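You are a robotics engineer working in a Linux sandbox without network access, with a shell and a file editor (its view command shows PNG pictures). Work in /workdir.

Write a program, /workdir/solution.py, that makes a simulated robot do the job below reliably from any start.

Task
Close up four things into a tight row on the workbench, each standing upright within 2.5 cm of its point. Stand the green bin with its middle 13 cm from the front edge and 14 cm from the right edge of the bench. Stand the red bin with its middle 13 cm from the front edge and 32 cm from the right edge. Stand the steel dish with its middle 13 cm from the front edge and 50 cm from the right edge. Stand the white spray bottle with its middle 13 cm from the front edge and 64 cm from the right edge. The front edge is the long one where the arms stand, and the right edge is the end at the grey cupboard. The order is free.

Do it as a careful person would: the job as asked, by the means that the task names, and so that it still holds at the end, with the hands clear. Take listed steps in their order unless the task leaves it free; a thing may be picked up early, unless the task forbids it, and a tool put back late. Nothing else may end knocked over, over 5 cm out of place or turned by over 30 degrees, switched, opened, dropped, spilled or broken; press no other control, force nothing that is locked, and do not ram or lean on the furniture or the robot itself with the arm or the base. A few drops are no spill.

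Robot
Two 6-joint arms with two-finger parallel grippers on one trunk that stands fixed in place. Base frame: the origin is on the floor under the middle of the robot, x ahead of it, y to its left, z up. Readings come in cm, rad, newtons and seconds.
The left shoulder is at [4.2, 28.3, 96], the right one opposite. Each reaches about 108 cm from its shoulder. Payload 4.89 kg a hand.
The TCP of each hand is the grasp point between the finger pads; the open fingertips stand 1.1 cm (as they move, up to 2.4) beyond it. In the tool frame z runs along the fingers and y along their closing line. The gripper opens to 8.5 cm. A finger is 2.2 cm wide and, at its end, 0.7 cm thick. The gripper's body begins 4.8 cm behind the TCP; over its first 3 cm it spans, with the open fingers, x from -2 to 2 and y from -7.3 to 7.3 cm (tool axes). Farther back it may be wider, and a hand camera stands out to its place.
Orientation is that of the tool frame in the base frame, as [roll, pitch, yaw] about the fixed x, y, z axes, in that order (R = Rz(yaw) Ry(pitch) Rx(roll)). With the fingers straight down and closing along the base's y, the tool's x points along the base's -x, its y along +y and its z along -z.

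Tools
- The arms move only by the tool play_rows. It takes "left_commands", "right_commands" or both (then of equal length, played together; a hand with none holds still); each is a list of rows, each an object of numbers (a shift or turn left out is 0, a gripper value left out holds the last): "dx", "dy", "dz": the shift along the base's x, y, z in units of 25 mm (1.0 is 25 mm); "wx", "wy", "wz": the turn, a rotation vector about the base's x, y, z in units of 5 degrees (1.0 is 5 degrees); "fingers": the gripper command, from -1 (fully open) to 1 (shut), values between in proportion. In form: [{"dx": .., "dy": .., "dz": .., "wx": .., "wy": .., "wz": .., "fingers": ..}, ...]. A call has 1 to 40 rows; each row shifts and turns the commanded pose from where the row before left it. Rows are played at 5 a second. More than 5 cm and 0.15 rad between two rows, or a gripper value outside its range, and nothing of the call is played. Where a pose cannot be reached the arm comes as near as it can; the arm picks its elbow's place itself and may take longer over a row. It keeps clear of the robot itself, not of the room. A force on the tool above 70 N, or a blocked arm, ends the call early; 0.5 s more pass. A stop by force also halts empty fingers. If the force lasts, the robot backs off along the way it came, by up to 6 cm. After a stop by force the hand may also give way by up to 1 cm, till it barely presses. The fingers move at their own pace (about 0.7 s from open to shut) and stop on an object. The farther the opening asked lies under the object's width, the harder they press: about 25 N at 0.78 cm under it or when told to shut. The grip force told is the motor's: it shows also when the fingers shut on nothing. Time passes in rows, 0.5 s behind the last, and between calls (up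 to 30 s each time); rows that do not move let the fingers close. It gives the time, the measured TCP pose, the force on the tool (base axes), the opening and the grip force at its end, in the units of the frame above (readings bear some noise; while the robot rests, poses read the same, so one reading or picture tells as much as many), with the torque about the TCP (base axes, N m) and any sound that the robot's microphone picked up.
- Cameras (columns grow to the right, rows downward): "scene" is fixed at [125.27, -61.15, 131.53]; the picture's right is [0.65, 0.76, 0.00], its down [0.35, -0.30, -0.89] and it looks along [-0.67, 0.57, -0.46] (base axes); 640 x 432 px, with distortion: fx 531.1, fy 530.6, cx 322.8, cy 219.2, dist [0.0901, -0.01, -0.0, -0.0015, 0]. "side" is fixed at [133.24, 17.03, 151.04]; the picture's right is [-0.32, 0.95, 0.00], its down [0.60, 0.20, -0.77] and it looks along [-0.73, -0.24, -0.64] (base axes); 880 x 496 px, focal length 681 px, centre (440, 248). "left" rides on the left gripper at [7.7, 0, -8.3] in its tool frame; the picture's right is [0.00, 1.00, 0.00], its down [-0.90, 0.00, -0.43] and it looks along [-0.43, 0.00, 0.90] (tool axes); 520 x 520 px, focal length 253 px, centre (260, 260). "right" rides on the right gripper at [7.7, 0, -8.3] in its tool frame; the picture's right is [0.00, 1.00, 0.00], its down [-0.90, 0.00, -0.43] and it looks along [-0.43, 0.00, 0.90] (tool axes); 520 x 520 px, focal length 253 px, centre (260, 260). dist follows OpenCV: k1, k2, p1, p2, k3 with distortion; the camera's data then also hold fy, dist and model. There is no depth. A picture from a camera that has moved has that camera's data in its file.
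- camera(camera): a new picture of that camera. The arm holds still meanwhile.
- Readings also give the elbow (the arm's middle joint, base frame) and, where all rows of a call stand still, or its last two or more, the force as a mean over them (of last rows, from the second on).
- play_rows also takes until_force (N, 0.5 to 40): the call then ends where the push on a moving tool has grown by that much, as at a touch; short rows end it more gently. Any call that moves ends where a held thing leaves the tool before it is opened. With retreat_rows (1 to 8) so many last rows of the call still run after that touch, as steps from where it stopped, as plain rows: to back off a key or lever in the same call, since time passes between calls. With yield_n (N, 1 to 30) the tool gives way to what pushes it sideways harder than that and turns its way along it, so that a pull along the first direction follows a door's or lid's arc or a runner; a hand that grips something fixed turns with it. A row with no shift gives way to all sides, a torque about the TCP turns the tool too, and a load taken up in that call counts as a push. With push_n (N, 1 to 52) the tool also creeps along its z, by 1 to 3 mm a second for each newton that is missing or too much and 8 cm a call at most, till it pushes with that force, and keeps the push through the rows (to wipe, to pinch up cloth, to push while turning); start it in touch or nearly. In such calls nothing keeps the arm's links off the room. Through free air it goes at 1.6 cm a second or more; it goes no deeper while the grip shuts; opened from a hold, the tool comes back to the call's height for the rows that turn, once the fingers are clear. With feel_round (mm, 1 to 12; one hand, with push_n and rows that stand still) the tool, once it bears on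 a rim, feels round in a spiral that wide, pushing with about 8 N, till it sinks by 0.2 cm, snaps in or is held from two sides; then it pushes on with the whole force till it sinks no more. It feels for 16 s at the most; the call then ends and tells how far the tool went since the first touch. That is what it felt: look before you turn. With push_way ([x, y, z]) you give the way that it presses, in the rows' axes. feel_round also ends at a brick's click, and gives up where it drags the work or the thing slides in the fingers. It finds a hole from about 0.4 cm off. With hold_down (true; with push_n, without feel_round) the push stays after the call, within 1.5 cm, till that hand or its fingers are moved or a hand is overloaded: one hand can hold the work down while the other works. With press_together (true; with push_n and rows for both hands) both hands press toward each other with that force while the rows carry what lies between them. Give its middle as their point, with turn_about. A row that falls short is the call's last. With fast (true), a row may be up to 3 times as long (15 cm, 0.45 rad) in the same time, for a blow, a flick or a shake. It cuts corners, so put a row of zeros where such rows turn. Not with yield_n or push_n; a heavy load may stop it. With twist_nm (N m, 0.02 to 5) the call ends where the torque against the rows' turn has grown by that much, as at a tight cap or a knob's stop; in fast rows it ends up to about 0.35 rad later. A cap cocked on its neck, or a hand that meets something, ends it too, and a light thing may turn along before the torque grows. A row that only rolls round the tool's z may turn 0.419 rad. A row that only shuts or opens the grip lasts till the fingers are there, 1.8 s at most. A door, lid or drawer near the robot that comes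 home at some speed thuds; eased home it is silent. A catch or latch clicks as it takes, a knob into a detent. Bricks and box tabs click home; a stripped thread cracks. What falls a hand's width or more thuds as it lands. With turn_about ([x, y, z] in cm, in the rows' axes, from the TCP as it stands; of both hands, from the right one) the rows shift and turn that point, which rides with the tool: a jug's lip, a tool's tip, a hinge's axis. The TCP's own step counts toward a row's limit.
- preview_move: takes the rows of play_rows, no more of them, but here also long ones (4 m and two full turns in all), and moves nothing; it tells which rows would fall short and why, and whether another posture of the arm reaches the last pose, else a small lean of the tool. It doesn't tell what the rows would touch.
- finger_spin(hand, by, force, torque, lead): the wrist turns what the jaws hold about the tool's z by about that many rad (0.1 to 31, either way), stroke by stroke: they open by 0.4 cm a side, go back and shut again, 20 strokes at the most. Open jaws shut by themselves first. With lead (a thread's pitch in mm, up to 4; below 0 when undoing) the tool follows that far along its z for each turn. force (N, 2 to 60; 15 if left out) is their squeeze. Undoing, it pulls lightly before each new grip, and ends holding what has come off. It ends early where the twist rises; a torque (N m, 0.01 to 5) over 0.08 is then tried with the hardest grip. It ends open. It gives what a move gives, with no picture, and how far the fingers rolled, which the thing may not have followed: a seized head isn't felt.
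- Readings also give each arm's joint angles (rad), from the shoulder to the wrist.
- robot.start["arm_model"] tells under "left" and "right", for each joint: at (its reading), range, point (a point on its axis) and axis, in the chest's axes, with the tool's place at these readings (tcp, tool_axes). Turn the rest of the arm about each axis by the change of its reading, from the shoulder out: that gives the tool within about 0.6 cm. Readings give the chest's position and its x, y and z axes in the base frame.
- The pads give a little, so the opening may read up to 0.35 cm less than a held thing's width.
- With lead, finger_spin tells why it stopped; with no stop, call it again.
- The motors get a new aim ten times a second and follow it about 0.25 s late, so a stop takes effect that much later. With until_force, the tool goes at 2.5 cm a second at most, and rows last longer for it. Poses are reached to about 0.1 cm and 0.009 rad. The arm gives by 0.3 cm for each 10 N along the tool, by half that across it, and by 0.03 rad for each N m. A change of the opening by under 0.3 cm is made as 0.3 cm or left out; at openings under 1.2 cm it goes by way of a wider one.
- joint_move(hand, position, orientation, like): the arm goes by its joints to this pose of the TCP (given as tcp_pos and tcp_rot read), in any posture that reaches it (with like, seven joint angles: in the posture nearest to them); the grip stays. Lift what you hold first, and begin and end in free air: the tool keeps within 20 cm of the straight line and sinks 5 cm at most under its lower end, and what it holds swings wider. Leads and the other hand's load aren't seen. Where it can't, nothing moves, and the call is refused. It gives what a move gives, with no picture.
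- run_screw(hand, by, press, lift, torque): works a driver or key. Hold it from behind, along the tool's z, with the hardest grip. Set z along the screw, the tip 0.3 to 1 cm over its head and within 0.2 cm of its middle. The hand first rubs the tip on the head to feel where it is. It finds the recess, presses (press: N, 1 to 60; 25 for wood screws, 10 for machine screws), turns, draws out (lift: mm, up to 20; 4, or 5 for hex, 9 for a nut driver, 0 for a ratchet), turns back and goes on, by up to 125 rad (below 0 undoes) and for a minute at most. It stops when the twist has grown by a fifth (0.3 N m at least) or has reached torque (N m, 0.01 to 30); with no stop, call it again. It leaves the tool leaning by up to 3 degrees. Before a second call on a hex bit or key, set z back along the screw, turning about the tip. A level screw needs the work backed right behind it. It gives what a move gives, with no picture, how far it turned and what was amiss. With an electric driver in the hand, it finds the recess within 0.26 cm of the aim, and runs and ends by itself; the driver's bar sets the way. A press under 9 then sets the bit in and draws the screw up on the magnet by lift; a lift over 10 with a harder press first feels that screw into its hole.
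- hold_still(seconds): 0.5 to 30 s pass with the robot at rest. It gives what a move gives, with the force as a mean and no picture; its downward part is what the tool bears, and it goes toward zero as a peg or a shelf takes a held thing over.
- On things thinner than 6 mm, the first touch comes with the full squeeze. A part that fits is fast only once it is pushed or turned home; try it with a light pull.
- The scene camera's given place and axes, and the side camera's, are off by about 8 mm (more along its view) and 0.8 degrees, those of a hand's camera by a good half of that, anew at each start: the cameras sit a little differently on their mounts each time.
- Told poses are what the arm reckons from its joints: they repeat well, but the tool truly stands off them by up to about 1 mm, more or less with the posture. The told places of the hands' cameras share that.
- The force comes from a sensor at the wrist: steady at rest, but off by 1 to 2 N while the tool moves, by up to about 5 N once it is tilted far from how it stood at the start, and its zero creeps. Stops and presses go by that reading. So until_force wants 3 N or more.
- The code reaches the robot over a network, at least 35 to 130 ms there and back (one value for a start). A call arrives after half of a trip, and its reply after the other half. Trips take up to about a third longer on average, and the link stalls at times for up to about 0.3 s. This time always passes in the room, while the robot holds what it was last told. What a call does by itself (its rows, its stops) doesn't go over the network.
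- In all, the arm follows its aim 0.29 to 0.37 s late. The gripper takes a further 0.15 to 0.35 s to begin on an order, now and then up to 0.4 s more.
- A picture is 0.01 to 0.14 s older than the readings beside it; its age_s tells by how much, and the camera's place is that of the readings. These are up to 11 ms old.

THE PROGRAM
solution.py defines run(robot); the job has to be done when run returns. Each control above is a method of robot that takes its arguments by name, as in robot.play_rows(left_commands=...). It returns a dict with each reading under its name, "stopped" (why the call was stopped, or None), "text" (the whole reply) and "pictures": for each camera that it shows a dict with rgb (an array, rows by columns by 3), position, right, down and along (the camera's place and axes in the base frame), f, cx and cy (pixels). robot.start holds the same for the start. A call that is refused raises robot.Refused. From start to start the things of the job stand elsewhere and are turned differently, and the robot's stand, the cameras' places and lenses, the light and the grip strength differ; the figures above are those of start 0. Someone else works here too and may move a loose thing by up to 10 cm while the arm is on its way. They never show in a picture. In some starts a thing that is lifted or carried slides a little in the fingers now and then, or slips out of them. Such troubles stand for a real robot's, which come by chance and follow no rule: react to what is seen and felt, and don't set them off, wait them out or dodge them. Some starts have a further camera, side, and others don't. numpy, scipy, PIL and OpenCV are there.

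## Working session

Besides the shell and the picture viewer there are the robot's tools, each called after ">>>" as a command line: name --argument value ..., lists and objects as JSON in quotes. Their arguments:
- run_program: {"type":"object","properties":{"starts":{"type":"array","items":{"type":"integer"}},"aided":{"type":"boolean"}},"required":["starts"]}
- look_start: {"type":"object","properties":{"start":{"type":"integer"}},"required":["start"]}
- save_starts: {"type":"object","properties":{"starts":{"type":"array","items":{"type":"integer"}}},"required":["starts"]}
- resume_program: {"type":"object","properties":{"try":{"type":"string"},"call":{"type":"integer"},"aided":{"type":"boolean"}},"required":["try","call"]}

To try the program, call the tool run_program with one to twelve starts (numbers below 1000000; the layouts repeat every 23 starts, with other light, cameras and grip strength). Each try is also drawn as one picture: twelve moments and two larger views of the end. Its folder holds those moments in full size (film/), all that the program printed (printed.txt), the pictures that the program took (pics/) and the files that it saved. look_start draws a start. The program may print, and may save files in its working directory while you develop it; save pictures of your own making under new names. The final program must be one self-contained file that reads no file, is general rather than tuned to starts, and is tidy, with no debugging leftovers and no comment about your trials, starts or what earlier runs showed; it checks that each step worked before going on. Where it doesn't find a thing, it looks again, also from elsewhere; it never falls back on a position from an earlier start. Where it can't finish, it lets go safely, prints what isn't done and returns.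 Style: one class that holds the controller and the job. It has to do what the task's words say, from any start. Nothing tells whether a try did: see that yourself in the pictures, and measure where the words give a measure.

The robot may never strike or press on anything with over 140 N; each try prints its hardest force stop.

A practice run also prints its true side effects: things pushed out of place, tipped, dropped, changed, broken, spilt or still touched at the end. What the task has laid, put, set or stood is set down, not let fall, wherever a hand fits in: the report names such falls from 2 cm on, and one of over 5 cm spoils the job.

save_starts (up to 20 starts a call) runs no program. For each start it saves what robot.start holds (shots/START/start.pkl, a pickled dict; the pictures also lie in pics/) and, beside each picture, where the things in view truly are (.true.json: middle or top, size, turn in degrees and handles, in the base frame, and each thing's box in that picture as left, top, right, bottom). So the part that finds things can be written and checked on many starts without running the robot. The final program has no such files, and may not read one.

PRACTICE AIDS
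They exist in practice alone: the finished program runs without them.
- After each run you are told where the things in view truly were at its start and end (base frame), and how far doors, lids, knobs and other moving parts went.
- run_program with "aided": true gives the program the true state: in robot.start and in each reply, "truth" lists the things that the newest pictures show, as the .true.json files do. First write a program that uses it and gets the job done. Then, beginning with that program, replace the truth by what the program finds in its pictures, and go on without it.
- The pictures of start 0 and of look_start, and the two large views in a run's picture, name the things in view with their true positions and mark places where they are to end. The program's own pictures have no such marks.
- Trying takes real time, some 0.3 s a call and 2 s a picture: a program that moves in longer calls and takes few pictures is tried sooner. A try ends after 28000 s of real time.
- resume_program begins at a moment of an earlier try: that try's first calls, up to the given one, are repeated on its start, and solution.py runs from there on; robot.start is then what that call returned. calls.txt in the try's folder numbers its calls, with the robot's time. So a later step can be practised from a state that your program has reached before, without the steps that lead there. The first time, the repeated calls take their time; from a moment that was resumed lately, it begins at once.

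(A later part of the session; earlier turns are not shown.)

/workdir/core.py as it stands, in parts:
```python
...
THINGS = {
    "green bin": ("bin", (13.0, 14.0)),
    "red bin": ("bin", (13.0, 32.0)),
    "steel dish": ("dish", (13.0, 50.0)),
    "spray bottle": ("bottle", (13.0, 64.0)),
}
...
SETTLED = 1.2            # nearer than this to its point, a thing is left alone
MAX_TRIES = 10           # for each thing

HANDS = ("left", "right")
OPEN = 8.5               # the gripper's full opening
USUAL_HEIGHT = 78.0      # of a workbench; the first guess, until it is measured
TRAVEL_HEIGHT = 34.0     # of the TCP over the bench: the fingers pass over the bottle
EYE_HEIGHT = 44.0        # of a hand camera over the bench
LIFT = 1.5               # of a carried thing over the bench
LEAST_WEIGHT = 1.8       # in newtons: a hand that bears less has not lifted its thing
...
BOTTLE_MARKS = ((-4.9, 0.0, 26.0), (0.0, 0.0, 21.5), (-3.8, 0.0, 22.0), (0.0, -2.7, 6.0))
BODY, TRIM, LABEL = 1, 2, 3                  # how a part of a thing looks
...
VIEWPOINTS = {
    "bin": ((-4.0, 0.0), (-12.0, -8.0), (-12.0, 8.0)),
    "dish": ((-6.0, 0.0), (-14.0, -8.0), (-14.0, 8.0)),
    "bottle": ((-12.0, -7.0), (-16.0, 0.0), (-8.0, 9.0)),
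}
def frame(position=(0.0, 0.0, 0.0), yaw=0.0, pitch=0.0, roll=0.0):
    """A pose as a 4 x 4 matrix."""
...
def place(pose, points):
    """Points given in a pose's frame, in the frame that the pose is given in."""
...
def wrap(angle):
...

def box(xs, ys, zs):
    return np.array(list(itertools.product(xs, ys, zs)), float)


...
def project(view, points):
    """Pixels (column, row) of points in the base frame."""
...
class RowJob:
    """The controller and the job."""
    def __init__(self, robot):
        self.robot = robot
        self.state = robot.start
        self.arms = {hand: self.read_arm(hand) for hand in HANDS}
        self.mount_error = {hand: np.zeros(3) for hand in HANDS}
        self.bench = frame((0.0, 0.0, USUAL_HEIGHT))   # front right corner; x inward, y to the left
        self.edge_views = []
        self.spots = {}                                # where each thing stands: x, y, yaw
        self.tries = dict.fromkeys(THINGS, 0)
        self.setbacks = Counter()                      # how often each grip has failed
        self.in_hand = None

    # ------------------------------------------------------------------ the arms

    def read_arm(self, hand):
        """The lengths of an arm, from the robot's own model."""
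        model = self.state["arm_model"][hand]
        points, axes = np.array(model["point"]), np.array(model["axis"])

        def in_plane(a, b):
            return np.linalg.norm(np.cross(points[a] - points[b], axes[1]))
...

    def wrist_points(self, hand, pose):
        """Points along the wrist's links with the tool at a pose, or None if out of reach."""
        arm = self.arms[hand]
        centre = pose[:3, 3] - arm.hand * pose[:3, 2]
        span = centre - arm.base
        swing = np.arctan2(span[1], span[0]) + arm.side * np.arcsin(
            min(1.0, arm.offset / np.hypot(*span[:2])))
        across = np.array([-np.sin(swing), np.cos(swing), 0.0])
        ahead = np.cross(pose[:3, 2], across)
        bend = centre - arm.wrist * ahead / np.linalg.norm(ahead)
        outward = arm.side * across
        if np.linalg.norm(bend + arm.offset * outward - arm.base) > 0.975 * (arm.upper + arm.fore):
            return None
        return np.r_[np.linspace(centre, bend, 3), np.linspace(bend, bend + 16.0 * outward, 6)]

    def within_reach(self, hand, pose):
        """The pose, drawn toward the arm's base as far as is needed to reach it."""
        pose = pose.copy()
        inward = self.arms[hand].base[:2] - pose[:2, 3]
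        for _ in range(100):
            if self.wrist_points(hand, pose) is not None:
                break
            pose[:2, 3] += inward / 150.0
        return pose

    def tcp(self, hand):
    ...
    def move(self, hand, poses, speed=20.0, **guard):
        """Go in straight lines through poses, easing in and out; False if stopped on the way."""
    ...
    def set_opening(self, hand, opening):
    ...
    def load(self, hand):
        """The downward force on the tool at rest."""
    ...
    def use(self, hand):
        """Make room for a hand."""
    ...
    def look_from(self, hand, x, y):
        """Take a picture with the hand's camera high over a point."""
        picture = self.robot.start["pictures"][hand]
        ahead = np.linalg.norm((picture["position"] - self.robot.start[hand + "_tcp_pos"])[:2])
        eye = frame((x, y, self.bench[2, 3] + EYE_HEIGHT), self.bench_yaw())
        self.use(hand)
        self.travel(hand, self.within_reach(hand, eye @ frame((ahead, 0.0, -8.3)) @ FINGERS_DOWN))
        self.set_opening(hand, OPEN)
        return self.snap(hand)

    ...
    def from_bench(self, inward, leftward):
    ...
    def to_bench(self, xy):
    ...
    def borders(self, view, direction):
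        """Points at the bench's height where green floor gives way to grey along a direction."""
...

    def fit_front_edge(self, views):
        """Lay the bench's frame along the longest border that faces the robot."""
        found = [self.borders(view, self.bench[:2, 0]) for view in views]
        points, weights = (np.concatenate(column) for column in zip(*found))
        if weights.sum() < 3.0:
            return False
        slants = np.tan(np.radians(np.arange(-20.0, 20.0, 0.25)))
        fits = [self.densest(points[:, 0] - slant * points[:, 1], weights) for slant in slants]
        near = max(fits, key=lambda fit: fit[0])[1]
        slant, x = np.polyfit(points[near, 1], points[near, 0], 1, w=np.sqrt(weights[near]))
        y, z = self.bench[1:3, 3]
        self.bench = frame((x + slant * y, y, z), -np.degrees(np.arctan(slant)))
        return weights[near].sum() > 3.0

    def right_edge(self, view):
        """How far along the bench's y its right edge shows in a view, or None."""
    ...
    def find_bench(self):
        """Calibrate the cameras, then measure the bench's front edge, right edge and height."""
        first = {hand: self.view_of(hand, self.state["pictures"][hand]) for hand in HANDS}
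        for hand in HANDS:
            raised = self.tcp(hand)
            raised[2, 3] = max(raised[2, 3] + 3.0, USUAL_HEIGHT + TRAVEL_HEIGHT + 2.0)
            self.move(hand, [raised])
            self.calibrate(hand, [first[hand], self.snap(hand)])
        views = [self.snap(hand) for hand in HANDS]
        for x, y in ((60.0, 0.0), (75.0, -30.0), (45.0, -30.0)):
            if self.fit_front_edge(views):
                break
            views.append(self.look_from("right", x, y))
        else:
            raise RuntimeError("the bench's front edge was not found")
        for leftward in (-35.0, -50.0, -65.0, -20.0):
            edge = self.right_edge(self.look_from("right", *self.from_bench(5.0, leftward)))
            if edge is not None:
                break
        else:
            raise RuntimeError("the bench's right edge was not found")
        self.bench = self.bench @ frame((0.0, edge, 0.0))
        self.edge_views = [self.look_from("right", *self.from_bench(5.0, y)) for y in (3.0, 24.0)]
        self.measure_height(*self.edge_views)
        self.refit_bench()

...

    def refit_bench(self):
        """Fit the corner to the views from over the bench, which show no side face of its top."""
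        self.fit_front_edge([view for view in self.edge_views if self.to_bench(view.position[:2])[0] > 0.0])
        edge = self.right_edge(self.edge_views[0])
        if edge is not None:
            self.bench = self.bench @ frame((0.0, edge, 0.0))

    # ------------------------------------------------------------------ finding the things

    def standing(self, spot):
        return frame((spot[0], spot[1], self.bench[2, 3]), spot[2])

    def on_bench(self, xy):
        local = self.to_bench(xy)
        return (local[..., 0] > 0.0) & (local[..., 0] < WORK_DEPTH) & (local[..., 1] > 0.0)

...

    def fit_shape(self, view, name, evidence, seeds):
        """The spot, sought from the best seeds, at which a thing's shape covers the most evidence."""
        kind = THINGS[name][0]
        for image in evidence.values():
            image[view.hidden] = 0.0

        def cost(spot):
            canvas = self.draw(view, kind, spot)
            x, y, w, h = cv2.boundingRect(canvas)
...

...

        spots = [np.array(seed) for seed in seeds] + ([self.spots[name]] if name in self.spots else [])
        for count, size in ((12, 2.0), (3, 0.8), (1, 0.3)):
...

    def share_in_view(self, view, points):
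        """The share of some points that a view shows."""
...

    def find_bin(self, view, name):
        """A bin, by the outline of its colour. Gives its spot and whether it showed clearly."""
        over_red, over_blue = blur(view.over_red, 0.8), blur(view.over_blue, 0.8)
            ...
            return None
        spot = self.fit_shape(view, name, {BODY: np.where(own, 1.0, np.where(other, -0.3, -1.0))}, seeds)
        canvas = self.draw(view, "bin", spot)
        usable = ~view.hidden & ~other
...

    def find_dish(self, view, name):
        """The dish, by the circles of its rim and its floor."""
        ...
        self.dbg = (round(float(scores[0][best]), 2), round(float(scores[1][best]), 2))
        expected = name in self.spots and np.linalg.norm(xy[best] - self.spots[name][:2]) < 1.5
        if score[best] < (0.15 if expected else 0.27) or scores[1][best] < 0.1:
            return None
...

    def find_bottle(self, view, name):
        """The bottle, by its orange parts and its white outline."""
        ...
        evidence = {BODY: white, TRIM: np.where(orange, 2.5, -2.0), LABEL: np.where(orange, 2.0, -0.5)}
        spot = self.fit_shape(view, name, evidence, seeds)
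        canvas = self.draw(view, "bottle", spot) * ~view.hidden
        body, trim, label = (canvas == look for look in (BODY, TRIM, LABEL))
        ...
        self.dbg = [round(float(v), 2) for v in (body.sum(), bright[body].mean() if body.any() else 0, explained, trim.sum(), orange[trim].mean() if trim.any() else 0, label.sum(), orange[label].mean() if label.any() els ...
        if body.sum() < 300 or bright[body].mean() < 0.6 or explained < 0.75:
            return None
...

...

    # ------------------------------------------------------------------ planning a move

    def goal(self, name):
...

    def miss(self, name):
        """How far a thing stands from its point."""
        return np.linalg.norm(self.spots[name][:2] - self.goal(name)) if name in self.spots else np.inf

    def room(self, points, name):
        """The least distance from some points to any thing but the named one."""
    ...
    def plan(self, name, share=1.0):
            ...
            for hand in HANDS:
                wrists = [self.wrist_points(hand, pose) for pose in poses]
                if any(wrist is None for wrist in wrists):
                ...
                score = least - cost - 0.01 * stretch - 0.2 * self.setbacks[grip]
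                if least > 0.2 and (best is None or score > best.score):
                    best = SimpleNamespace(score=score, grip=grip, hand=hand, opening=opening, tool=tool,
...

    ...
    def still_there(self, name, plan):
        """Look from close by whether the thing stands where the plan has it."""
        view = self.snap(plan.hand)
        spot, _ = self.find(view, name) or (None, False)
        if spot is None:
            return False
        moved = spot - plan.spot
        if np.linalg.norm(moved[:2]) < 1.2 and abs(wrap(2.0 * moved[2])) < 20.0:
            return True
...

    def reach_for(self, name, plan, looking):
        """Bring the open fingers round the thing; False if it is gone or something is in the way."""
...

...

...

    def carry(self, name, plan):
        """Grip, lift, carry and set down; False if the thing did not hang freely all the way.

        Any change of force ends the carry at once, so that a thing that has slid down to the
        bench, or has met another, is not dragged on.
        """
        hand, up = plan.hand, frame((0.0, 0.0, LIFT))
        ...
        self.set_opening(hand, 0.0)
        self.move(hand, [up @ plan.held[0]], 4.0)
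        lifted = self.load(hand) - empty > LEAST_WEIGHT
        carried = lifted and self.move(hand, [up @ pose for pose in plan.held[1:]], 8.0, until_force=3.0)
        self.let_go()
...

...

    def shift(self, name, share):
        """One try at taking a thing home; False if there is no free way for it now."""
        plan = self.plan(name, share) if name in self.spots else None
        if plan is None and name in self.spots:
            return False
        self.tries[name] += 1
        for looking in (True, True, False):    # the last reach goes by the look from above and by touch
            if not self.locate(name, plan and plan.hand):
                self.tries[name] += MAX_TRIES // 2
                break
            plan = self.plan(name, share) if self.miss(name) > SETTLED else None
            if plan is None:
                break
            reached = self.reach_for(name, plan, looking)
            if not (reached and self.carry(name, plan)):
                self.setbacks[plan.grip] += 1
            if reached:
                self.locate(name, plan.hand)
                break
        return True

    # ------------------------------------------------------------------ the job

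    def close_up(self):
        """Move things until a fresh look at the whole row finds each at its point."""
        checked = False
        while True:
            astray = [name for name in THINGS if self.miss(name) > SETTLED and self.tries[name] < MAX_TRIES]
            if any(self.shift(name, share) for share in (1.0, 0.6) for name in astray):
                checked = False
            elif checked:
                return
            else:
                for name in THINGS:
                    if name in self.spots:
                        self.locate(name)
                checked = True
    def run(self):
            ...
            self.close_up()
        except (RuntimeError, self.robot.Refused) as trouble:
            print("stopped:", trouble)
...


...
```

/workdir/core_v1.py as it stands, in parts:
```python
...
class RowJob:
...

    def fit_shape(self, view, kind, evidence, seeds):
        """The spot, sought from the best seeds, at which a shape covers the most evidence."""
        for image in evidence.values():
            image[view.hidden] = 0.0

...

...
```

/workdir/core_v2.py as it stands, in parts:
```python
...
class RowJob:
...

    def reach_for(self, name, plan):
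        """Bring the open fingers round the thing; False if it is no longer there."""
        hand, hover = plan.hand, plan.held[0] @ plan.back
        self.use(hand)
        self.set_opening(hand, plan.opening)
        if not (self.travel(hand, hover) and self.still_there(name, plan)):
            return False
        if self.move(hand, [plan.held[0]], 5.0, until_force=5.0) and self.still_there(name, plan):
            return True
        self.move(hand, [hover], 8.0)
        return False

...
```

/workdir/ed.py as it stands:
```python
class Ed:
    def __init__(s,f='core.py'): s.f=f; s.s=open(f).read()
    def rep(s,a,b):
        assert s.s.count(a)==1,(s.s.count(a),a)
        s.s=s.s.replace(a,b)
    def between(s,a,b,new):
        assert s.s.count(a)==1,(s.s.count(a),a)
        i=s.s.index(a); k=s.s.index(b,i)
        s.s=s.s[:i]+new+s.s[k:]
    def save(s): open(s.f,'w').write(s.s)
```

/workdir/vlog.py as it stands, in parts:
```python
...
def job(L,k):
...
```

View /workdir/start0/pics/000_side.png

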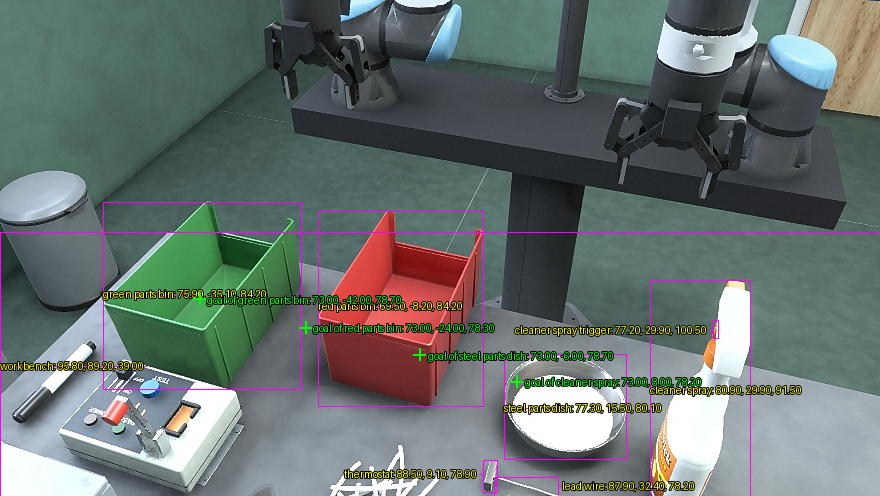

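```bash
cd /workdir && ls runs | tail -30; nproc; cat runs/010_start19/dev.txt | cut -c1-220; python3 -c "
import pickle
s=pickle.load(open('shots/0/start.pkl','rb'))
print(s['arm_model']['left'])"
```

```text
004_start0
005_start0
006_start0
007_start0
007_start3
007_start5
008_start1
008_start10
008_start2
008_start3
008_start4
008_start5
008_start6
008_start7
008_start8
008_start9
009_start0
010_start10
010_start11
010_start12
010_start13
010_start14
010_start15
010_start16
010_start17
010_start18
010_start19
010_start2
010_start6
011_start19
2
BENCH [ 60.17 -61.26  77.84] -0.26 {'left': [-0.08, 0.27, 0.5], 'right': [-0.12, 0.35, 0.23]}
view 7 right t=15.0: green [ 70.6 -39.7  -0.3]; red b [68.9 -8.5  0.1]
view 8 right t=18.5: green [ 70.7 -39.9  -0.3]; red b [68.9 -8.3 -0.1]; steel [76.9 16.   0. ]
BENCH [ 60.16 -61.27  77.84] -0.14 {'left': [-0.08, 0.27, 0.5], 'right': [-0.12, 0.35, 0.23]}
view 9 right t=22.0: green [ 70.8 -39.7  -0. ]
PLAN green bin right score=2.8 open=4.5 at [ 71.1 -32.4  88.5] rpy [-2.  0. -0.] -> [ 73.5 -40.   88.5] end [ 73.2 -47.3  -0.1]
  t=24.5 right rows=1 {} pos=[74.44, -39.88, 113.49] F=[-0.3, -0.1, 0.3] T=[0.02, -0.04, -0.01] w=4.52 g=0.1 stop=None []
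view 10 check green bin: True [-0.3  0.2  0.1] 
  t=31.7 right rows=9 {'until_force': 5.0} pos=[71.03, -32.38, 88.57] F=[-0.2, -0.2, 0.4] T=[0.03, -0.04, 0.0] w=4.52 g=0.0 stop=None []
view 11 check green bin: True [-0.2  0.2  0.3] 
  load -0.5 [0.03, 0.01, 0.0]
  t=35.3 right rows=1 {} pos=[71.03, -32.37, 88.54] F=[-0.6, 0.7, 0.4] T=[0.0, -0.06, 0.02] w=0.27 g=31.7 stop=None []
  t=36.9 right rows=4 {} pos=[71.17, -32.43, 90.01] F=[0.5, -0.1, -3.8] T=[0.25, 0.04, 0.0] w=0.27 g=31.6 stop=None []
  load 3.6 [0.24, -0.03, 0.0]
  t=42.9 right rows=11 {'until_force': 3.0} pos=[73.48, -39.97, 90.04] F=[-0.2, -0.1, -3.1] T=[0.26, -0.04, -0.01] w=0.27 g=31.2 stop=None []
  t=45.2 right rows=7 {'until_force': 6.0} pos=[73.5, -40.01, 88.54] F=[-0.2, -0.3, -2.4] T=[0.32, -0.11, -0.01] w=0.27 g=31.4 stop=stopped in row 7 (right hand): the force on the tool changed by as much as was asked; th
  t=46.8 right rows=1 {} pos=[73.51, -40.01, 88.54] F=[-0.2, -0.2, 0.6] T=[0.04, -0.03, -0.01] w=4.49 g=0.1 stop=None []
CARRY green bin True
  t=53.7 right rows=1 {} pos=[76.92, -47.31, 113.57] F=[-0.1, 0.4, 0.4] T=[-0.05, -0.03, -0.01] w=8.47 g=0.0 stop=None []
view 12 right t=53.7: green [ 73.1 -47.5  -1.2]
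view 13 right t=57.8: red b [68.8 -8.2 -0.2]; steel [77.1 16.2  0. ]
PLAN red bin right score=2.7 open=4.5 at [69.2 -0.9 88.5] rpy [-2.  0. -0.] -> [ 73.6 -22.   88.5] end [ 73.2 -29.3  -0.1]
  t=60.3 right rows=1 {} pos=[72.63, -8.29, 113.56] F=[0.1, -0.5, -0.3] T=[0.09, 0.01, -0.02] w=4.49 g=0.0 stop=None []
view 14 check red bin: True [-0.2  0.2 -0. ] 
  t=67.4 right rows=9 {'until_force': 5.0} pos=[69.16, -0.93, 88.5] F=[0.2, -0.1, 0.3] T=[0.03, 0.01, 0.0] w=4.49 g=0.0 stop=None []
view 15 check red bin: True [-0.2  0.3  0.6] 
  load -0.1 [0.05, -0.07, 0.0]
  t=70.8 right rows=1 {} pos=[69.16, -0.93, 88.5] F=[-0.4, -0.4, 0.4] T=[0.21, -0.24, -0.01] w=0.27 g=31.4 stop=None []
  t=72.4 right rows=4 {} pos=[69.18, -0.9, 90.04] F=[0.1, -0.1, -3.5] T=[0.27, 0.02, -0.02] w=0.27 g=32.1 stop=None []
  load 3.9 [0.31, 0.06, -0.02]
  t=84.6 right rows=21 {'until_force': 3.0} pos=[73.5, -22.1, 89.94] F=[-0.2, -0.3, -3.6] T=[0.3, -0.06, 0.0] w=0.27 g=31.7 stop=None []
  t=87.0 right rows=7 {'until_force': 6.0} pos=[73.54, -22.06, 88.53] F=[-0.4, -0.2, -1.4] T=[0.27, -0.11, -0.02] w=0.27 g=31.5 stop=stopped in row 7 (right hand): the force on the tool changed by as much as was asked; t
  t=88.4 right rows=1 {} pos=[73.55, -22.06, 88.53] F=[-0.2, -0.1, 0.1] T=[0.02, -0.05, -0.01] w=4.49 g=0.1 stop=None []
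CARRY red bin True
  t=95.4 right rows=1 {} pos=[76.85, -29.51, 113.54] F=[-0.4, 0.1, -0.2] T=[0.0, -0.06, 0.02] w=8.47 g=0.0 stop=None []
view 16 right t=95.4: green [ 73.1 -47.4  -1. ]; red b [ 73.1 -29.7  -0.3]
view 17 left t=102.9: steel [77. 16.  0.]
PLAN steel dish left score=2.7 open=4.5 at [77.  23.3 82.2] rpy [-20.   0.  -0.] -> [73.3 -4.  82.2] end [ 73.3 -11.3  -0.1]
  t=105.4 left rows=1 {} pos=[78.84, 16.15, 113.55] F=[-0.1, 0.2, 0.8] T=[-0.04, -0.02, -0.01] w=4.52 g=0.1 stop=None []
view 18 check steel dish: True [-0.5  0.2  0. ] (0.49, 0.46)
  t=112.1 left rows=8 {'until_force': 5.0} pos=[77.56, 24.3, 87.19] F=[0.0, 0.3, -0.1] T=[-0.04, -0.04, -0.01] w=4.52 g=0.1 stop=stopped in row 5 (left hand): the arm was blocked (forearm on something outside); the comma
  t=118.7 left rows=1 {} pos=[78.69, 15.95, 113.6] F=[0.1, 0.1, 0.2] T=[-0.02, 0.01, -0.01] w=8.53 g=0.1 stop=None []
view 19 left t=118.7: steel [77. 16.  0.]
PLAN steel dish left score=2.5 open=4.5 at [77.  23.3 82.2] rpy [-20.   0.  -0.] -> [73.3 -4.  82.2] end [ 73.3 -11.3  -0.1]
  t=121.2 left rows=1 {} pos=[78.69, 15.94, 113.6] F=[0.0, -0.1, 0.2] T=[0.01, 0.0, -0.01] w=4.52 g=0.1 stop=None []
view 20 check steel dish: True [-0.6  0.2  0. ] (0.5, 0.46)
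  t=127.9 left rows=8 {'until_force': 5.0} pos=[77.57, 24.14, 87.13] F=[0.1, 0.6, -0.4] T=[-0.12, -0.02, -0.03] w=4.52 g=0.0 stop=stopped in row 6 (left hand): the arm was blocked (forearm on something outside); the comm
  t=134.4 left rows=1 {} pos=[78.81, 15.96, 113.5] F=[0.0, 0.3, 0.7] T=[-0.05, 0.01, 0.0] w=8.53 g=0.0 stop=None []
view 21 left t=134.4: steel [76.9 16.1  0. ]
PLAN steel dish right score=2.4 open=4.5 at [70.6 19.7 82.2] rpy [-20.   0.  60.] -> [67.  -7.6 82.2] end [ 73.3 -11.3  59.9]
  t=140.4 right rows=1 {} pos=[47.95, -47.91, 115.88] F=[-0.1, -0.5, -0.4] T=[0.07, -0.04, 0.01] w=4.49 g=0.1 stop=None []
  t=149.8 right rows=8 {'until_force': 5.0} pos=[70.63, 19.7, 82.26] F=[0.8, 0.3, -0.7] T=[-0.06, 0.07, -0.02] w=4.49 g=0.1 stop=None []
  load 0.5 [-0.04, 0.06, -0.02]
  t=152.8 right rows=1 {} pos=[70.63, 19.7, 82.19] F=[0.5, 0.4, -0.4] T=[0.07, 0.24, -0.02] w=0.51 g=33.9 stop=None []
  t=154.4 right rows=4 {} pos=[70.62, 19.78, 83.82] F=[0.8, 0.0, -4.3] T=[0.06, 0.22, 0.01] w=0.51 g=34.2 stop=None []
  load 4.3 [0.03, 0.21, 0.0]
  t=168.9 right rows=25 {'until_force': 3.0} pos=[67.05, -7.58, 83.78] F=[0.5, 1.0, -3.8] T=[-0.06, 0.23, -0.06] w=0.51 g=33.8 stop=None []
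  t=171.3 right rows=7 {'until_force': 6.0} pos=[67.05, -7.59, 82.11] F=[0.8, 0.3, -2.5] T=[0.12, 0.15, -0.02] w=0.51 g=33.8 stop=stopped in row 7 (right hand): the force on the tool changed by as much as was asked; the 
  t=172.9 right rows=1 {} pos=[67.03, -7.59, 82.1] F=[1.0, 0.0, -0.9] T=[0.0, 0.1, -0.01] w=4.49 g=0.1 stop=None []
CARRY steel dish True
  t=181.2 right rows=1 {} pos=[75.1, -11.36, 113.49] F=[-0.1, -0.1, -0.1] T=[0.03, -0.02, 0.0] w=8.47 g=0.1 stop=None []
view 22 right t=181.2: red b [ 73.  -29.6  -1.1]; steel [ 73.8 -11.5   0. ]
view 23 right t=185.4: green [ 73.2 -47.4  -0.6]; red b [ 73.3 -29.8   0.2]
view 24 right t=188.5: green [ 73.  -47.4  -1.2]; red b [ 73.1 -29.7  -0.8]; steel [ 73.7 -11.5   0. ]
view 25 right t=191.5: red b [ 73.  -29.5  -1.1]; steel [ 73.8 -11.3   0. ]
view 26 right t=196.8: 
view 27 right t=199.1: 
view 28 right t=201.7: green [ 73.2 -47.8  -0.1]
view 29 right t=205.2: green [ 73.  -47.4  -0.6]; steel [ 73.7 -11.3   0. ]
view 30 right t=208.8: red b [ 73.  -29.5  -0.9]; steel [ 73.9 -11.3   0. ]
view 31 left t=216.5: steel [ 73.7 -11.4   0. ]
view 32 left t=219.6: spray [69.5 37.3 -0.5]
view 33 left t=221.6: spray [69.4 37.3 -0.9]
PLAN spray bottle left score=2.7 open=7.0 at [ 69.4  37.3 103.2] rpy [ 0.  0. -1.] -> [ 73.3   2.7 103.2] end [73.3  2.7 -0.1]
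  t=223.6 left rows=1 {} pos=[65.3, 30.33, 113.5] F=[0.5, 0.1, 0.6] T=[0.0, 0.06, -0.02] w=7.04 g=0.1 stop=None []
view 34 check spray bottle: True [-0.3 -0.   0.6] [6239.0, 0.94, 1.0, 984.0, 0.93, 0.0, 0.0]
  t=230.1 left rows=9 {'until_force': 5.0} pos=[69.36, 37.25, 103.19] F=[-0.1, 0.1, 0.7] T=[-0.02, -0.01, 0.0] w=7.04 g=0.0 stop=None []
view 35 check spray bottle: True [-0.3  0.   0.8] [15109.0, 0.68, 1.0, 3307.0, 0.97, 21.0, 0.0]
  load -0.7 [-0.09, -0.05, 0.0]
  t=233.4 left rows=1 {} pos=[69.36, 37.26, 103.21] F=[-0.5, 0.6, 2.0] T=[-0.15, 0.16, 0.04] w=2.41 g=36.0 stop=None []
  t=234.9 left rows=4 {} pos=[69.42, 37.33, 104.74] F=[0.1, 0.3, -8.2] T=[-0.04, 0.0, -0.02] w=2.41 g=36.0 stop=None []
  load 8.4 [-0.05, -0.01, -0.02]
  t=252.4 left rows=29 {'until_force': 3.0} pos=[73.27, 2.8, 104.73] F=[0.0, 0.5, -7.2] T=[-0.1, -0.01, -0.02] w=2.41 g=36.0 stop=None []
  t=254.8 left rows=7 {'until_force': 6.0} pos=[73.29, 2.74, 103.22] F=[0.1, 0.7, -4.8] T=[-0.13, -0.03, 0.0] w=2.41 g=35.5 stop=stopped in row 7 (left hand): the force on the tool changed by as much as was asked; the co
  t=256.6 left rows=1 {} pos=[73.29, 2.73, 103.19] F=[0.0, 0.1, 0.9] T=[-0.03, -0.01, -0.01] w=7.07 g=0.1 stop=None []
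CARRY spray bottle True
  t=262.5 left rows=1 {} pos=[69.02, -4.13, 113.55] F=[0.0, 0.9, 0.4] T=[-0.12, -0.01, -0.01] w=8.53 g=0.2 stop=None []
view 36 left t=262.5: red b [ 72.9 -29.5  -1. ]; steel [ 73.6 -11.7   0. ]; spray [73.2  2.8  0.2]
view 37 right t=270.5: green [ 73.2 -47.4  -0.4]; red b [ 73.2 -29.8  -0. ]
view 38 right t=273.7: green [ 73.1 -47.4  -0.9]; red b [ 73.2 -29.6  -0.2]; steel [ 73.7 -11.3   0. ]
view 39 right t=276.9: red b [ 73.  -29.6  -1.2]; steel [ 73.7 -11.4   0. ]; spray [73.   2.7 -0.2]
view 40 right t=279.7: red b [ 72.9 -29.5  -0.7]; steel [ 73.8 -11.6   0. ]
view 41 left t=288.2: red b [ 73.3 -29.6  -0.4]; steel [ 73.7 -11.6   0. ]; spray [73.2  2.7 -0. ]
cpu 24.353134154
{'at': [0.12811, 0.20839, 0.0, 1.55299, 1.76034, 1.57097, 0.12776], 'range': [[-2.96706, 2.96706], [-1.65806, 1.95477], [0.0, 0.0], [0.03491, 2.86234], [-1.15192, 4.76475], [-2.96706, 2.96706], [-3.05433, 3.05433]], 'point': [[6.0, 42.0, 0.0], [4.24, 28.31, 0.0], [4.24, 28.31, 0.0], [14.63, 40.18, 41.58], [52.81, 35.27, 34.15], [51.19, 22.67, 34.15], [61.09, 21.4, 24.14]], 'axis': [[0.0, 0.0, -1.0], [0.1277, 0.9918, 0.0], [0.0, 0.0, 0.0], [0.1277, 0.9918, 0.0], [-0.1277, -0.9918, 0.0], [0.9918, -0.1277, -0.001], [0.001, -0.0003, 1.0]], 'slides': [False, False, False, False, False, False, False], 'tcp': [61.08, 21.4, 9.94], 'tool_axes': [[-1.0, 0.0003, 0.001], [0.0003, 1.0, 0.0003], [-0.001, 0.0003, -1.0]]}
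```

```bash
cd /workdir && for d in runs/008_* runs/010_*; do echo "$d $(grep BENCH $d/dev.txt | head -1 | cut -c1-100) | $(grep -E '^  load' $d/dev.txt | awk '{printf "%s ", $2}')"; done
cat > /tmp/e13.py <<'E'
import sys; sys.path.insert(0,'/workdir')
import vlog, numpy as np, cv2, core
from mont import mont
L=vlog.load(sys.argv[1]); ims=[]
for k in (5,6):
    j,v,rgb=vlog.job(L,k); j.bench=L['log'][6]['bench'].copy()
    p,w=j.borders(v,j.bench[:2,1]); l=j.to_bench(p); keep=(l[:,0]>.5)&(l[:,0]<10)
    e=j.right_edge(v); print(k,e,j.bench[:3,3], v.position)
    im=cv2.resize(rgb[...,::-1].copy(),None,fx=2,fy=2,interpolation=cv2.INTER_CUBIC)
    for x in (0.5,10):
        q=core.project(v,core.place(j.bench,(x,e,0)))
        cv2.circle(im,tuple(np.round(q*2+.5).astype(int)),3,(0,0,255),-1)
    ims.append(im[200:800])
cv2.imwrite('/tmp/m1.png',np.vstack(ims))
E
python3 /tmp/e13.py runs/010_start13
```

```text
runs/008_start1 BENCH [ 55.13 -56.18  77.89] -0.13 {'left': [0.04, 0.27, 0.46], 'right': [0.35, 0.23, 0.72]} | -0.9 3.8 -0.7 3.2 -0.7 2.7 -0.6 8.5 
runs/008_start10 BENCH [ 54.96 -56.2   77.87] 0.66 {'left': [-0.7, -0.46, 0.31], 'right': [-0.5, -0.04, 0.27]} | -0.5 3.4 -0.5 3.2 -0.0 3.2 -0.8 7.7 
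runs/008_start2 BENCH [ 59.73 -51.    77.78] -0.14 {'left': [-0.35, -0.31, 1.0], 'right': [0.0, 0.5, 0.81]} | -0.8 3.9 -0.3 4.0 0.3 3.4 
runs/008_start3 BENCH [ 65.1  -56.23  77.7 ] 0.06 {'left': [-0.46, -0.31, 0.42], 'right': [0.05, 0.04, 0.57]} | 0.1 4.1 -0.1 4.6 -0.4 2.8 -0.7 8.4 
runs/008_start4 BENCH [ 59.85 -55.97  77.84] -0.24 {'left': [0.62, -0.11, 0.35], 'right': [-0.35, 0.27, 0.88]} | -0.3 3.9 -0.4 3.5 -0.7 3.6 -0.4 8.2 
runs/008_start5 BENCH [ 65.03 -56.29  77.46] -0.15 {'left': [-1.08, 0.04, 0.5], 'right': [0.07, 0.04, 0.04]} | -0.1 3.9 -1.2 2.7 -2.6 1.0 -0.1 8.3 
runs/008_start6 BENCH [ 59.72 -51.4   78.13] -0.2 {'left': [-0.39, -0.46, -0.31], 'right': [-0.5, 0.07, 0.42]} | -0.3 3.5 -0.6 3.2 -1.1 3.4 -0.8 7.5 
runs/008_start7 BENCH [ 55.   -51.44  77.86] 0.43 {'left': [-0.19, -0.54, -0.07], 'right': [-0.54, -0.46, 1.66]} | -0.4 3.3 -0.4 3.7 -1.5 2.3 -0.4 8.3 
runs/008_start8 BENCH [ 60.05 -56.08  77.75] -0.22 {'left': [0.0, 0.38, -0.46], 'right': [-0.66, 0.35, 1.08]} | -0.8 3.2 -0.2 2.9 -0.3 3.6 -0.2 8.7 
runs/008_start9 BENCH [ 59.54 -56.09  77.59] 0.17 {'left': [0.35, -0.04, 0.27], 'right': [-0.35, 0.19, 0.19]} | -0.3 3.2 0.5 4.1 -0.1 3.7 -0.2 8.6 
runs/010_start10 BENCH [ 54.96 -56.24  77.74] 0.66 {'left': [-0.7, -0.46, 0.31], 'right': [-0.5, -0.04, 0.27]} | 0.4 3.2 -1.0 3.2 0.2 3.6 0.3 3.4 -0.6 8.2 
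runs/010_start11 BENCH [ 55.03 -51.24  77.84] -0.3 {'left': [-0.23, -0.46, 0.07], 'right': [-0.35, 0.66, 0.38]} | -0.7 3.9 -0.7 3.9 -0.1 3.7 -0.1 4.1 -0.5 3.6 -0.8 3.9 -0.1 8.2 
runs/010_start12 BENCH [ 59.87 -51.62  77.74] -0.16 {'left': [-0.46, -0.11, 1.0], 'right': [-0.15, 0.46, 0.5]} | -0.1 3.4 -0.9 4.3 0.9 4.2 0.6 8.5 
runs/010_start13 BENCH [ 67.39 -60.82  77.01] 0.86 {'left': [-0.35, 0.15, 0.35], 'right': [0.12, -0.27, -0.35]} | -1.0 3.5 -0.7 3.6 -1.5 3.4 -0.6 8.0 
runs/010_start14 BENCH [ 64.93 -61.33  77.78] -0.23 {'left': [0.15, 0.0, -0.88], 'right': [0.19, 0.46, 0.23]} | -0.2 3.7 -0.5 3.4 -0.6 2.9 -0.2 7.5 
runs/010_start15 BENCH [ 60.14 -56.23  77.79] 0.08 {'left': [0.38, -0.27, -0.34], 'right': [-0.58, 0.31, 0.92]} | -0.4 3.9 -0.2 3.7 -0.5 3.3 -0.6 8.4 
runs/010_start16 BENCH [ 60.12 -61.03  77.54] -0.02 {'left': [-0.46, -0.42, 0.07], 'right': [0.15, -0.04, -0.27]} | -0.3 3.2 -0.1 3.1 -1.3 2.2 -0.1 8.4 
runs/010_start17 BENCH [ 54.81 -56.03  77.59] -0.5 {'left': [0.19, 0.19, -0.08], 'right': [-0.42, -0.15, 0.11]} | -0.2 3.3 0.1 4.2 0.2 3.1 -1.0 8.1 
runs/010_start18 BENCH [ 55.21 -61.34  77.7 ] 0.2 {'left': [0.11, -0.38, 0.38], 'right': [0.04, 0.0, -0.46]} | -0.1 3.8 -0.0 4.4 -1.5 2.0 -1.2 7.1 
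runs/010_start19 BENCH [ 60.17 -61.26  77.84] -0.26 {'left': [-0.08, 0.27, 0.5], 'right': [-0.12, 0.35, 0.23]} | -0.5 3.6 -0.1 3.9 0.5 4.3 -0.7 8.4 
runs/010_start2 BENCH [ 59.74 -50.99  77.83] -0.13 {'left': [-0.35, -0.31, 1.0], 'right': [0.0, 0.5, 0.81]} | -0.8 4.0 -0.4 4.0 0.3 3.3 -0.1 8.1 
runs/010_start6 BENCH [ 59.73 -51.41  78.1 ] -0.18 {'left': [-0.39, -0.46, -0.31], 'right': [-0.5, 0.07, 0.42]} | -0.0 3.8 -0.0 3.5 -0.7 3.1 -1.3 7.3 -1.5 7.4 -0.8 7.1 
5 -0.47425763161541534 [ 54.6488185  -60.04277939  78.        ] [ 59.52431519 -57.61765831 122.4623091 ]
6 -0.010951357080975332 [ 54.6488185  -60.04277939  78.        ] [ 59.28427561 -36.40512007 122.46428185]
```

View /tmp/m1.png

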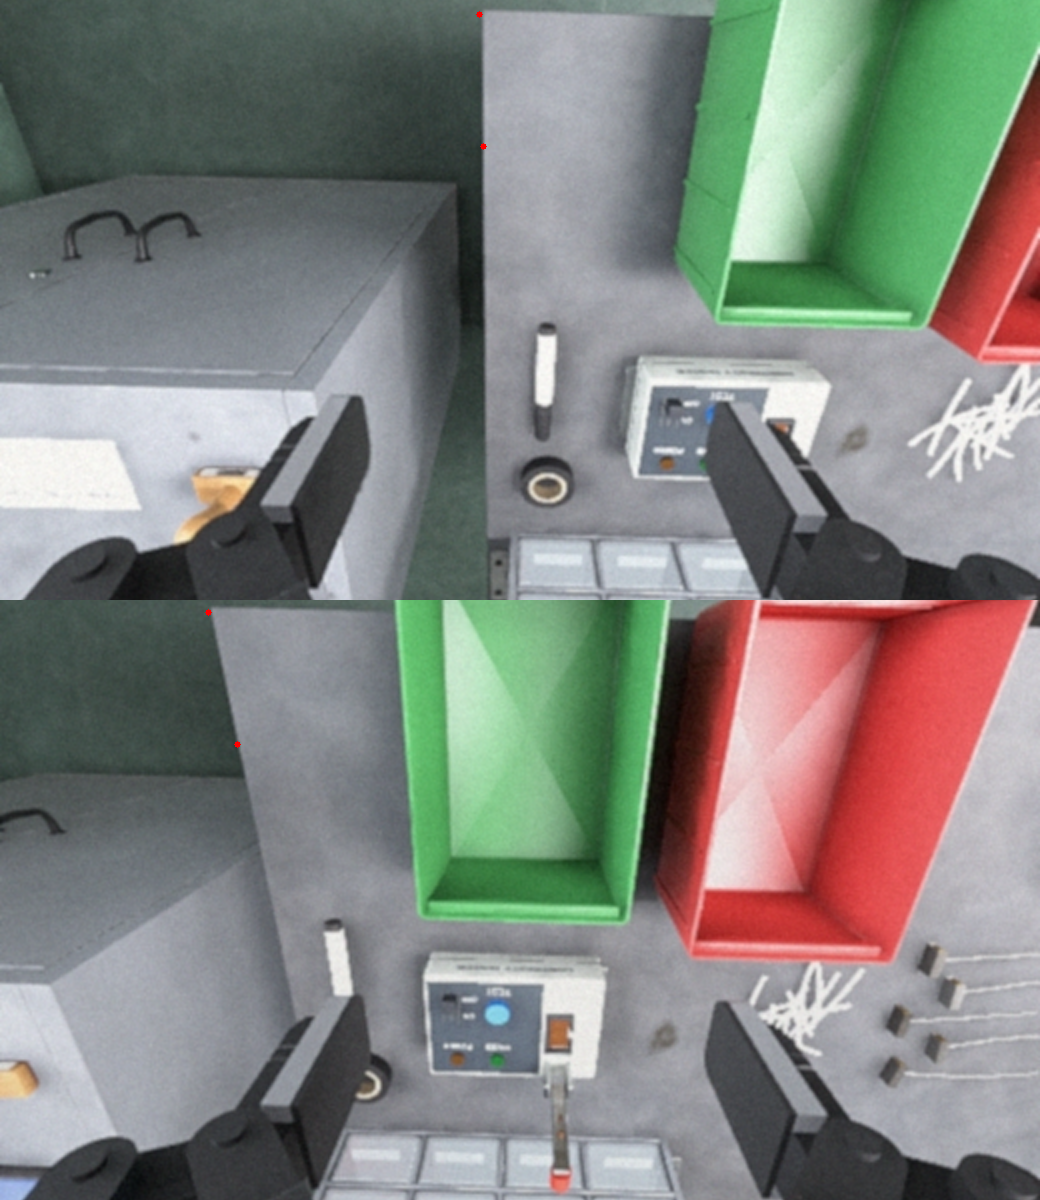

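```bash
cd /workdir && cp core.py core_v3.py && cat > /tmp/p1.py <<'E'
import sys; sys.path.insert(0,'/workdir')
from ed import Ed
e=Ed()
e.rep('MAX_TRIES = 10           # for each thing','MAX_TRIES = 12           # at moving each thing\nMAX_SEARCHES = 2         # of the whole bench, for each thing')
e.rep('USUAL_HEIGHT = 78.0      # of a workbench; the first guess, until it is measured','USUAL_HEIGHT = 78.0      # of a workbench; it holds unless the bench measures clearly otherwise')
e.rep('LIFT = 1.5               # of a carried thing over the bench','LIFT = 1.4               # of a carried thing over the bench')
e.between('''        self.edge_views = []
''','''    # ------------------------------------------------------------------ the arms''','''        self.spots = {}                                # where each thing stands: x, y, yaw
        self.hints = {}                                # where a thing seemed to be, in passing
        self.fresh = set()                             # things seen since the last try at a move
        self.tries = Counter()                         # at moving each thing
        self.searches = Counter()                      # in vain, for each thing
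        self.balks = Counter()                         # reaches for each thing that were broken off
        self.setbacks = Counter()                      # how often each grip has failed
        self.in_hand = None

''')
e.between('    def wrist_points(self, hand, pose):','    def within_reach','''    def arm_points(self, hand, pose):
        """Points along the wrist and the forearm with the tool at a pose; None if out of reach."""
        arm = self.arms[hand]
        centre = pose[:3, 3] - arm.hand * pose[:3, 2]
        span = centre - arm.base
        swing = np.arctan2(span[1], span[0]) + arm.side * np.arcsin(
            min(1.0, arm.offset / np.hypot(*span[:2])))
        across = np.array([-np.sin(swing), np.cos(swing), 0.0])
        ahead = np.cross(pose[:3, 2], across)
        bend = centre - arm.wrist * ahead / np.linalg.norm(ahead)
        outward = arm.side * across
        wrist = bend + arm.offset * outward
        length = np.linalg.norm(wrist - arm.base)
        if length > 0.975 * (arm.upper + arm.fore):
            return None
        chord = (wrist - arm.base) / length
        along = (arm.upper ** 2 - arm.fore ** 2 + length ** 2) / (2.0 * length)
        elbow = arm.base + along * chord + np.sqrt(arm.upper ** 2 - along ** 2) * np.cross(chord, across)
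        return np.r_[np.linspace(centre, bend, 3), np.linspace(bend, bend + 18.0 * outward, 7),
                     np.linspace(wrist, elbow, 10)]

''')
e.rep('if self.wrist_points(hand, pose) is not None:','if self.arm_points(hand, pose) is not None:')
e.between('    def fit_front_edge(self, views):','        if weights.sum() < 3.0:','''    def fit_front_edge(self, views, doubt=np.inf):
        """Lay the bench's frame along the longest border that faces the robot, near its last fit."""
        found = [self.borders(view, self.bench[:2, 0]) for view in views]
        points, weights = (np.concatenate(column) for column in zip(*found))
        keep = np.abs(self.to_bench(points)[:, 0]) < doubt
        points, weights = points[keep], weights[keep]
''')
e.between('''        self.edge_views = [self.look_from(''','    # ------------------------------------------------------------------ finding the things','''        # Seen from over the bench, the side faces of its top are hidden and cannot mislead.
        stations = [self.from_bench(5.0, leftward) for leftward in (3.0, 24.0, 48.0, 72.0)]
        views = [self.look_from(self.nearest_hand(xy), *xy) for xy in stations]
        self.measure_height(*views[:2])
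        self.fit_front_edge(views, doubt=3.0)
        self.bench = self.bench @ frame((0.0, self.right_edge(views[0]) or 0.0, 0.0))
        return views

    def measure_height(self, near, far):
        """Triangulate the right edge from two views, which is good to about a centimetre."""
        edges = [self.right_edge(view) for view in (near, far)]
        if None in edges:
            return
        eyes = [self.to_bench(view.position[:2])[1] for view in (near, far)]
        leans = [(eye - edge) / (view.position[2] - self.bench[2, 3])
                 for eye, edge, view in zip(eyes, edges, (near, far))]
        higher = (edges[0] - edges[1]) / (leans[1] - leans[0])
        if abs(higher) > 1.5:
            self.bench[2, 3] += higher

''')
e.rep('''        """Calibrate the cameras, then measure the bench's front edge, right edge and height."""''','''        """Calibrate the cameras and measure the bench; gives the views taken along its front."""''')
# finders take an expected spot
e.rep('''    def fit_shape(self, view, name, evidence, seeds):
        """The spot, sought from the best seeds, at which a thing's shape covers the most evidence."""
        kind = THINGS[name][0]
''','''    def fit_shape(self, view, kind, evidence, seeds):
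        """The spot, sought from the best seeds, at which a shape covers the most evidence."""
''')
e.rep('''spots = [np.array(seed) for seed in seeds] + ([self.spots[name]] if name in self.spots else [])''','''spots = [np.array(seed) for seed in seeds if seed is not None]''')
e.rep('def find_bin(self, view, name):\n        """A bin, by the outline of its colour. Gives its spot and whether it showed clearly."""','def find_bin(self, view, name, expected):\n        """A bin, by the outline of its colour."""')
e.rep('''        spot = self.fit_shape(view, name, {BODY: np.where(own, 1.0, np.where(other, -0.3, -1.0))}, seeds)
''','''        evidence = {BODY: np.where(own, 1.0, np.where(other, -0.3, -1.0))}
        spot = self.fit_shape(view, "bin", evidence, seeds + [expected])
''')
e.rep('def find_dish(self, view, name):','def find_dish(self, view, expected):')
e.rep('''        expected = name in self.spots and np.linalg.norm(xy[best] - self.spots[name][:2]) < 1.5
        if score[best] < (0.15 if expected else 0.27) or scores[1][best] < 0.1:''','''        if score[best] < (0.15 if apart(xy[best], expected) < 1.5 else 0.27) or scores[1][best] < 0.1:''')
e.rep('def find_bottle(self, view, name):','def find_bottle(self, view, expected):')
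e.rep('spot = self.fit_shape(view, name, evidence, seeds)\n','spot = self.fit_shape(view, "bottle", evidence, seeds + [expected])\n')
e.between('        if body.sum() < 300 or bright[body].mean() < 0.6','    # ------------------------------------------------------------------ planning a move','''        enough = 0.45 if apart(spot, expected) < 1.5 else 0.6
        if body.sum() < 300 or bright[body].mean() < enough or explained < 0.75:
            return None
        trim_match, label_match = (orange[part].mean() if part.sum() > least else 0.0
                                   for part, least in ((trim, 150), (label, 300)))
        if max(trim_match, label_match) < enough or not self.on_bench(spot[:2]):
            return None
        head = place(self.standing(spot), np.linspace(BOTTLE_MARKS[0], (2.0, 0.0, 26.0), 8))
        return spot, trim_match > 0.65 and explained > 0.85 and self.share_in_view(view, head) > 0.7

    def find(self, view, name, expected=None):
        """A thing's spot in a view (None if it does not show), and whether it showed clearly."""
        kind = THINGS[name][0]
        if kind == "bin":
            found = self.find_bin(view, name, expected)
        else:
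            found = (self.find_dish if kind == "dish" else self.find_bottle)(view, expected)
        return found or (None, False)

    def take_stock(self, view):
        """Note what a view shows in passing: things still in their place, and hints at the others."""
        for name in THINGS:
            if name in self.fresh:
                continue
            spot, clear = self.find(view, name, self.spots.get(name))
            if clear and apart(spot, self.spots.get(name)) < 1.0:
                self.fresh.add(name)
            elif spot is not None and (clear or name not in self.hints):
                self.hints[name] = spot

    def nearest_hand(self, xy):
        return min(HANDS, key=lambda hand: apart(self.arms[hand].base, xy))

    def confirm(self, name, guess, hand):
        """Look for a thing round a guess, till it shows clearly there or alike from two sides."""
        glimpsed = False
        for offset in VIEWPOINTS[THINGS[name][0]] if guess is not None else ():
            xy = self.from_bench(*(self.to_bench(guess[:2]) + offset))
            view = self.look_from(hand or self.nearest_hand(xy), *xy)
            spot, clear = self.find(view, name, guess)
            off = apart(spot, guess)
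            if (clear and off < 4.0) or (glimpsed and off < 1.0):
                self.spots[name] = spot
                self.hints.pop(name, None)
                self.fresh.add(name)
                self.take_stock(view)
                return True
            if clear or off < 15.0:
                guess, glimpsed = spot, True
        return False

    def locate(self, name, hand=None):
        """Get a sure, fresh sight of a thing; search along the bench if it is not where it was."""
        self.fresh.discard(name)
        if any(self.confirm(name, known.pop(name, None), hand) for known in (self.spots, self.hints)):
            return True
        stations = sorted(range(24, 121, 24), key=lambda leftward: abs(leftward - THINGS[name][1][1]))
        for inward, leftward in itertools.product((4.0, -8.0), stations):
            xy = self.from_bench(inward, leftward)
            self.take_stock(self.look_from(self.nearest_hand(xy), *xy))
            if self.confirm(name, self.hints.pop(name, None), hand):
                return True
        self.searches[name] += 1
        return False

''')
e.rep('''def box(xs, ys, zs):''','''def apart(a, b):
    """The level distance between two points; infinite if one of them is None."""
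    return np.inf if a is None or b is None else np.hypot(a[0] - b[0], a[1] - b[1])


def box(xs, ys, zs):''')
e.rep('''        return np.linalg.norm(self.spots[name][:2] - self.goal(name)) if name in self.spots else np.inf''','''        return apart(self.spots.get(name), self.goal(name))''')
e.between('''                wrists = [self.wrist_points(hand, pose) for pose in poses]''','''                if least > 0.2 and''','''                links = [self.arm_points(hand, pose) for pose in poses]
                if any(link is None for link in links):
                    continue
                arm_room = min(12.0, self.room(np.concatenate(links), name) - ARM_RADIUS)
                least = min(room, arm_room)
                stretch = max(apart(pose[:2, 3], self.arms[hand].base) for pose in held)
                grip = (name, hand, tool.tobytes())
                score = least + 0.08 * arm_room - cost - 0.01 * stretch - 0.2 * self.setbacks[grip]
''')
e.rep('''OPEN = 8.5               # the gripper's full opening
''','''OPEN = 8.5               # the gripper's full opening
ARM_RADIUS = 5.0         # of the wrist and the forearm
''')
e.rep('''        spot, _ = self.find(view, name) or (None, False)
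        if spot is None:
            return False
        moved = spot - plan.spot
        if np.linalg.norm(moved[:2]) < 1.2 and abs(wrap(2.0 * moved[2])) < 20.0:''','''        spot, _ = self.find(view, name, plan.spot)
        if spot is None:
            return False
        if apart(spot, plan.spot) < 1.2 and abs(wrap(2.0 * (spot[2] - plan.spot[2]))) < 20.0:''')
e.between('    def reach_for(self, name, plan, looking):','        self.use(hand)\n        self.set_opening(hand, plan.opening)','''    def reach_for(self, name, plan):
        """Bring the open fingers round the thing; False if it is gone or something is in the way.

        Where the close looks have twice belied a sure sight from above, that sight and touch decide.
        """
        hand, hover = plan.hand, plan.held[0] @ plan.back

        def in_place():
            return self.balks[name] % 3 == 2 or self.still_there(name, plan)

''')
e.rep('''        Any change of force ends the carry at once, so that a thing that has slid down to the
        bench, or has met another, is not dragged on.
''','''        The carry begins with a small dip and ends at once at any change of force, so that a thing
        that has slid down to the bench, or has met another, is not dragged on.
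''')
e.rep('self.move(hand, [up @ plan.held[0]], 4.0)','self.move(hand, [frame((0.0, 0.0, LIFT + 0.5)) @ plan.held[0]], 4.0)')
e.rep('[up @ pose for pose in plan.held[1:]], 8.0, until_force=3.0)','[up @ pose for pose in plan.held], 8.0, until_force=3.0)')
e.between('    def shift(self, name, share):','        except (RuntimeError','''    def shift(self, name, share):
        """One try at taking a thing home; False if there is no free way for it now."""
        plan = self.plan(name, share)
        if plan is None:
            return False
        self.tries[name] += 1
        still_astray = self.locate(name, plan.hand) and self.miss(name) > SETTLED
        plan = self.plan(name, share) if still_astray else None
        if plan is not None:
            reached = self.reach_for(name, plan)
            self.balks[name] = 0 if reached else self.balks[name] + 1
            if not (reached and self.carry(name, plan)):
                self.setbacks[plan.grip] += 1
            self.fresh.clear()
            self.locate(name, plan.hand)
        return True

    # ------------------------------------------------------------------ the job

    def close_up(self):
        """Look at all the things and move one, again and again, until each is at its point."""
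        while True:
            for name in THINGS:
                if name not in self.fresh and self.searches[name] < MAX_SEARCHES:
                    self.locate(name)
            astray = [name for name in THINGS if name in self.spots
                      and self.miss(name) > SETTLED and self.tries[name] < MAX_TRIES]
            if not any(self.shift(name, share) for share in (1.0, 0.6) for name in astray):
                return

    def run(self):
        try:
            for view in self.find_bench():
                self.take_stock(view)
            self.close_up()
''')
e.save()
E
python3 /tmp/p1.py && python3 - <<'E'
import pickle, numpy as np, core
from types import SimpleNamespace
s=pickle.load(open('shots/19/start.pkl','rb'))
j=core.RowJob(SimpleNamespace(start=s))
p=core.frame((77.04,25.09,87.13),np.degrees(3.14),0,np.degrees(-2.793))
print(j.arm_points('left',p)[[0,2,9,10,-1]].round(1))
for h in core.HANDS: print(j.arm_points(h,j.tcp(h))[-1].round(1), s[h+'_elbow'])
j.spots={'spray bottle':np.array([69.4,37.3,0])}
print(j.room(j.arm_points('left',p),'x'), j.room(j.arm_points('left',p)[10:],'x'))
E
```

```text
[[ 77.1  33.4 109.9]
 [ 67.1  32.7 110.1]
 [ 65.9  50.6 110.1]
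 [ 66.2  46.1 110.1]
 [ 32.1  43.8 129.5]]
[  5.5  42.1 138.5] [5.41, 41.39, 138.51]
[ 10.9 -42.4 138.2] [11.01, -41.71, 138.2]
5.129073716512423 8.720402027243487
```

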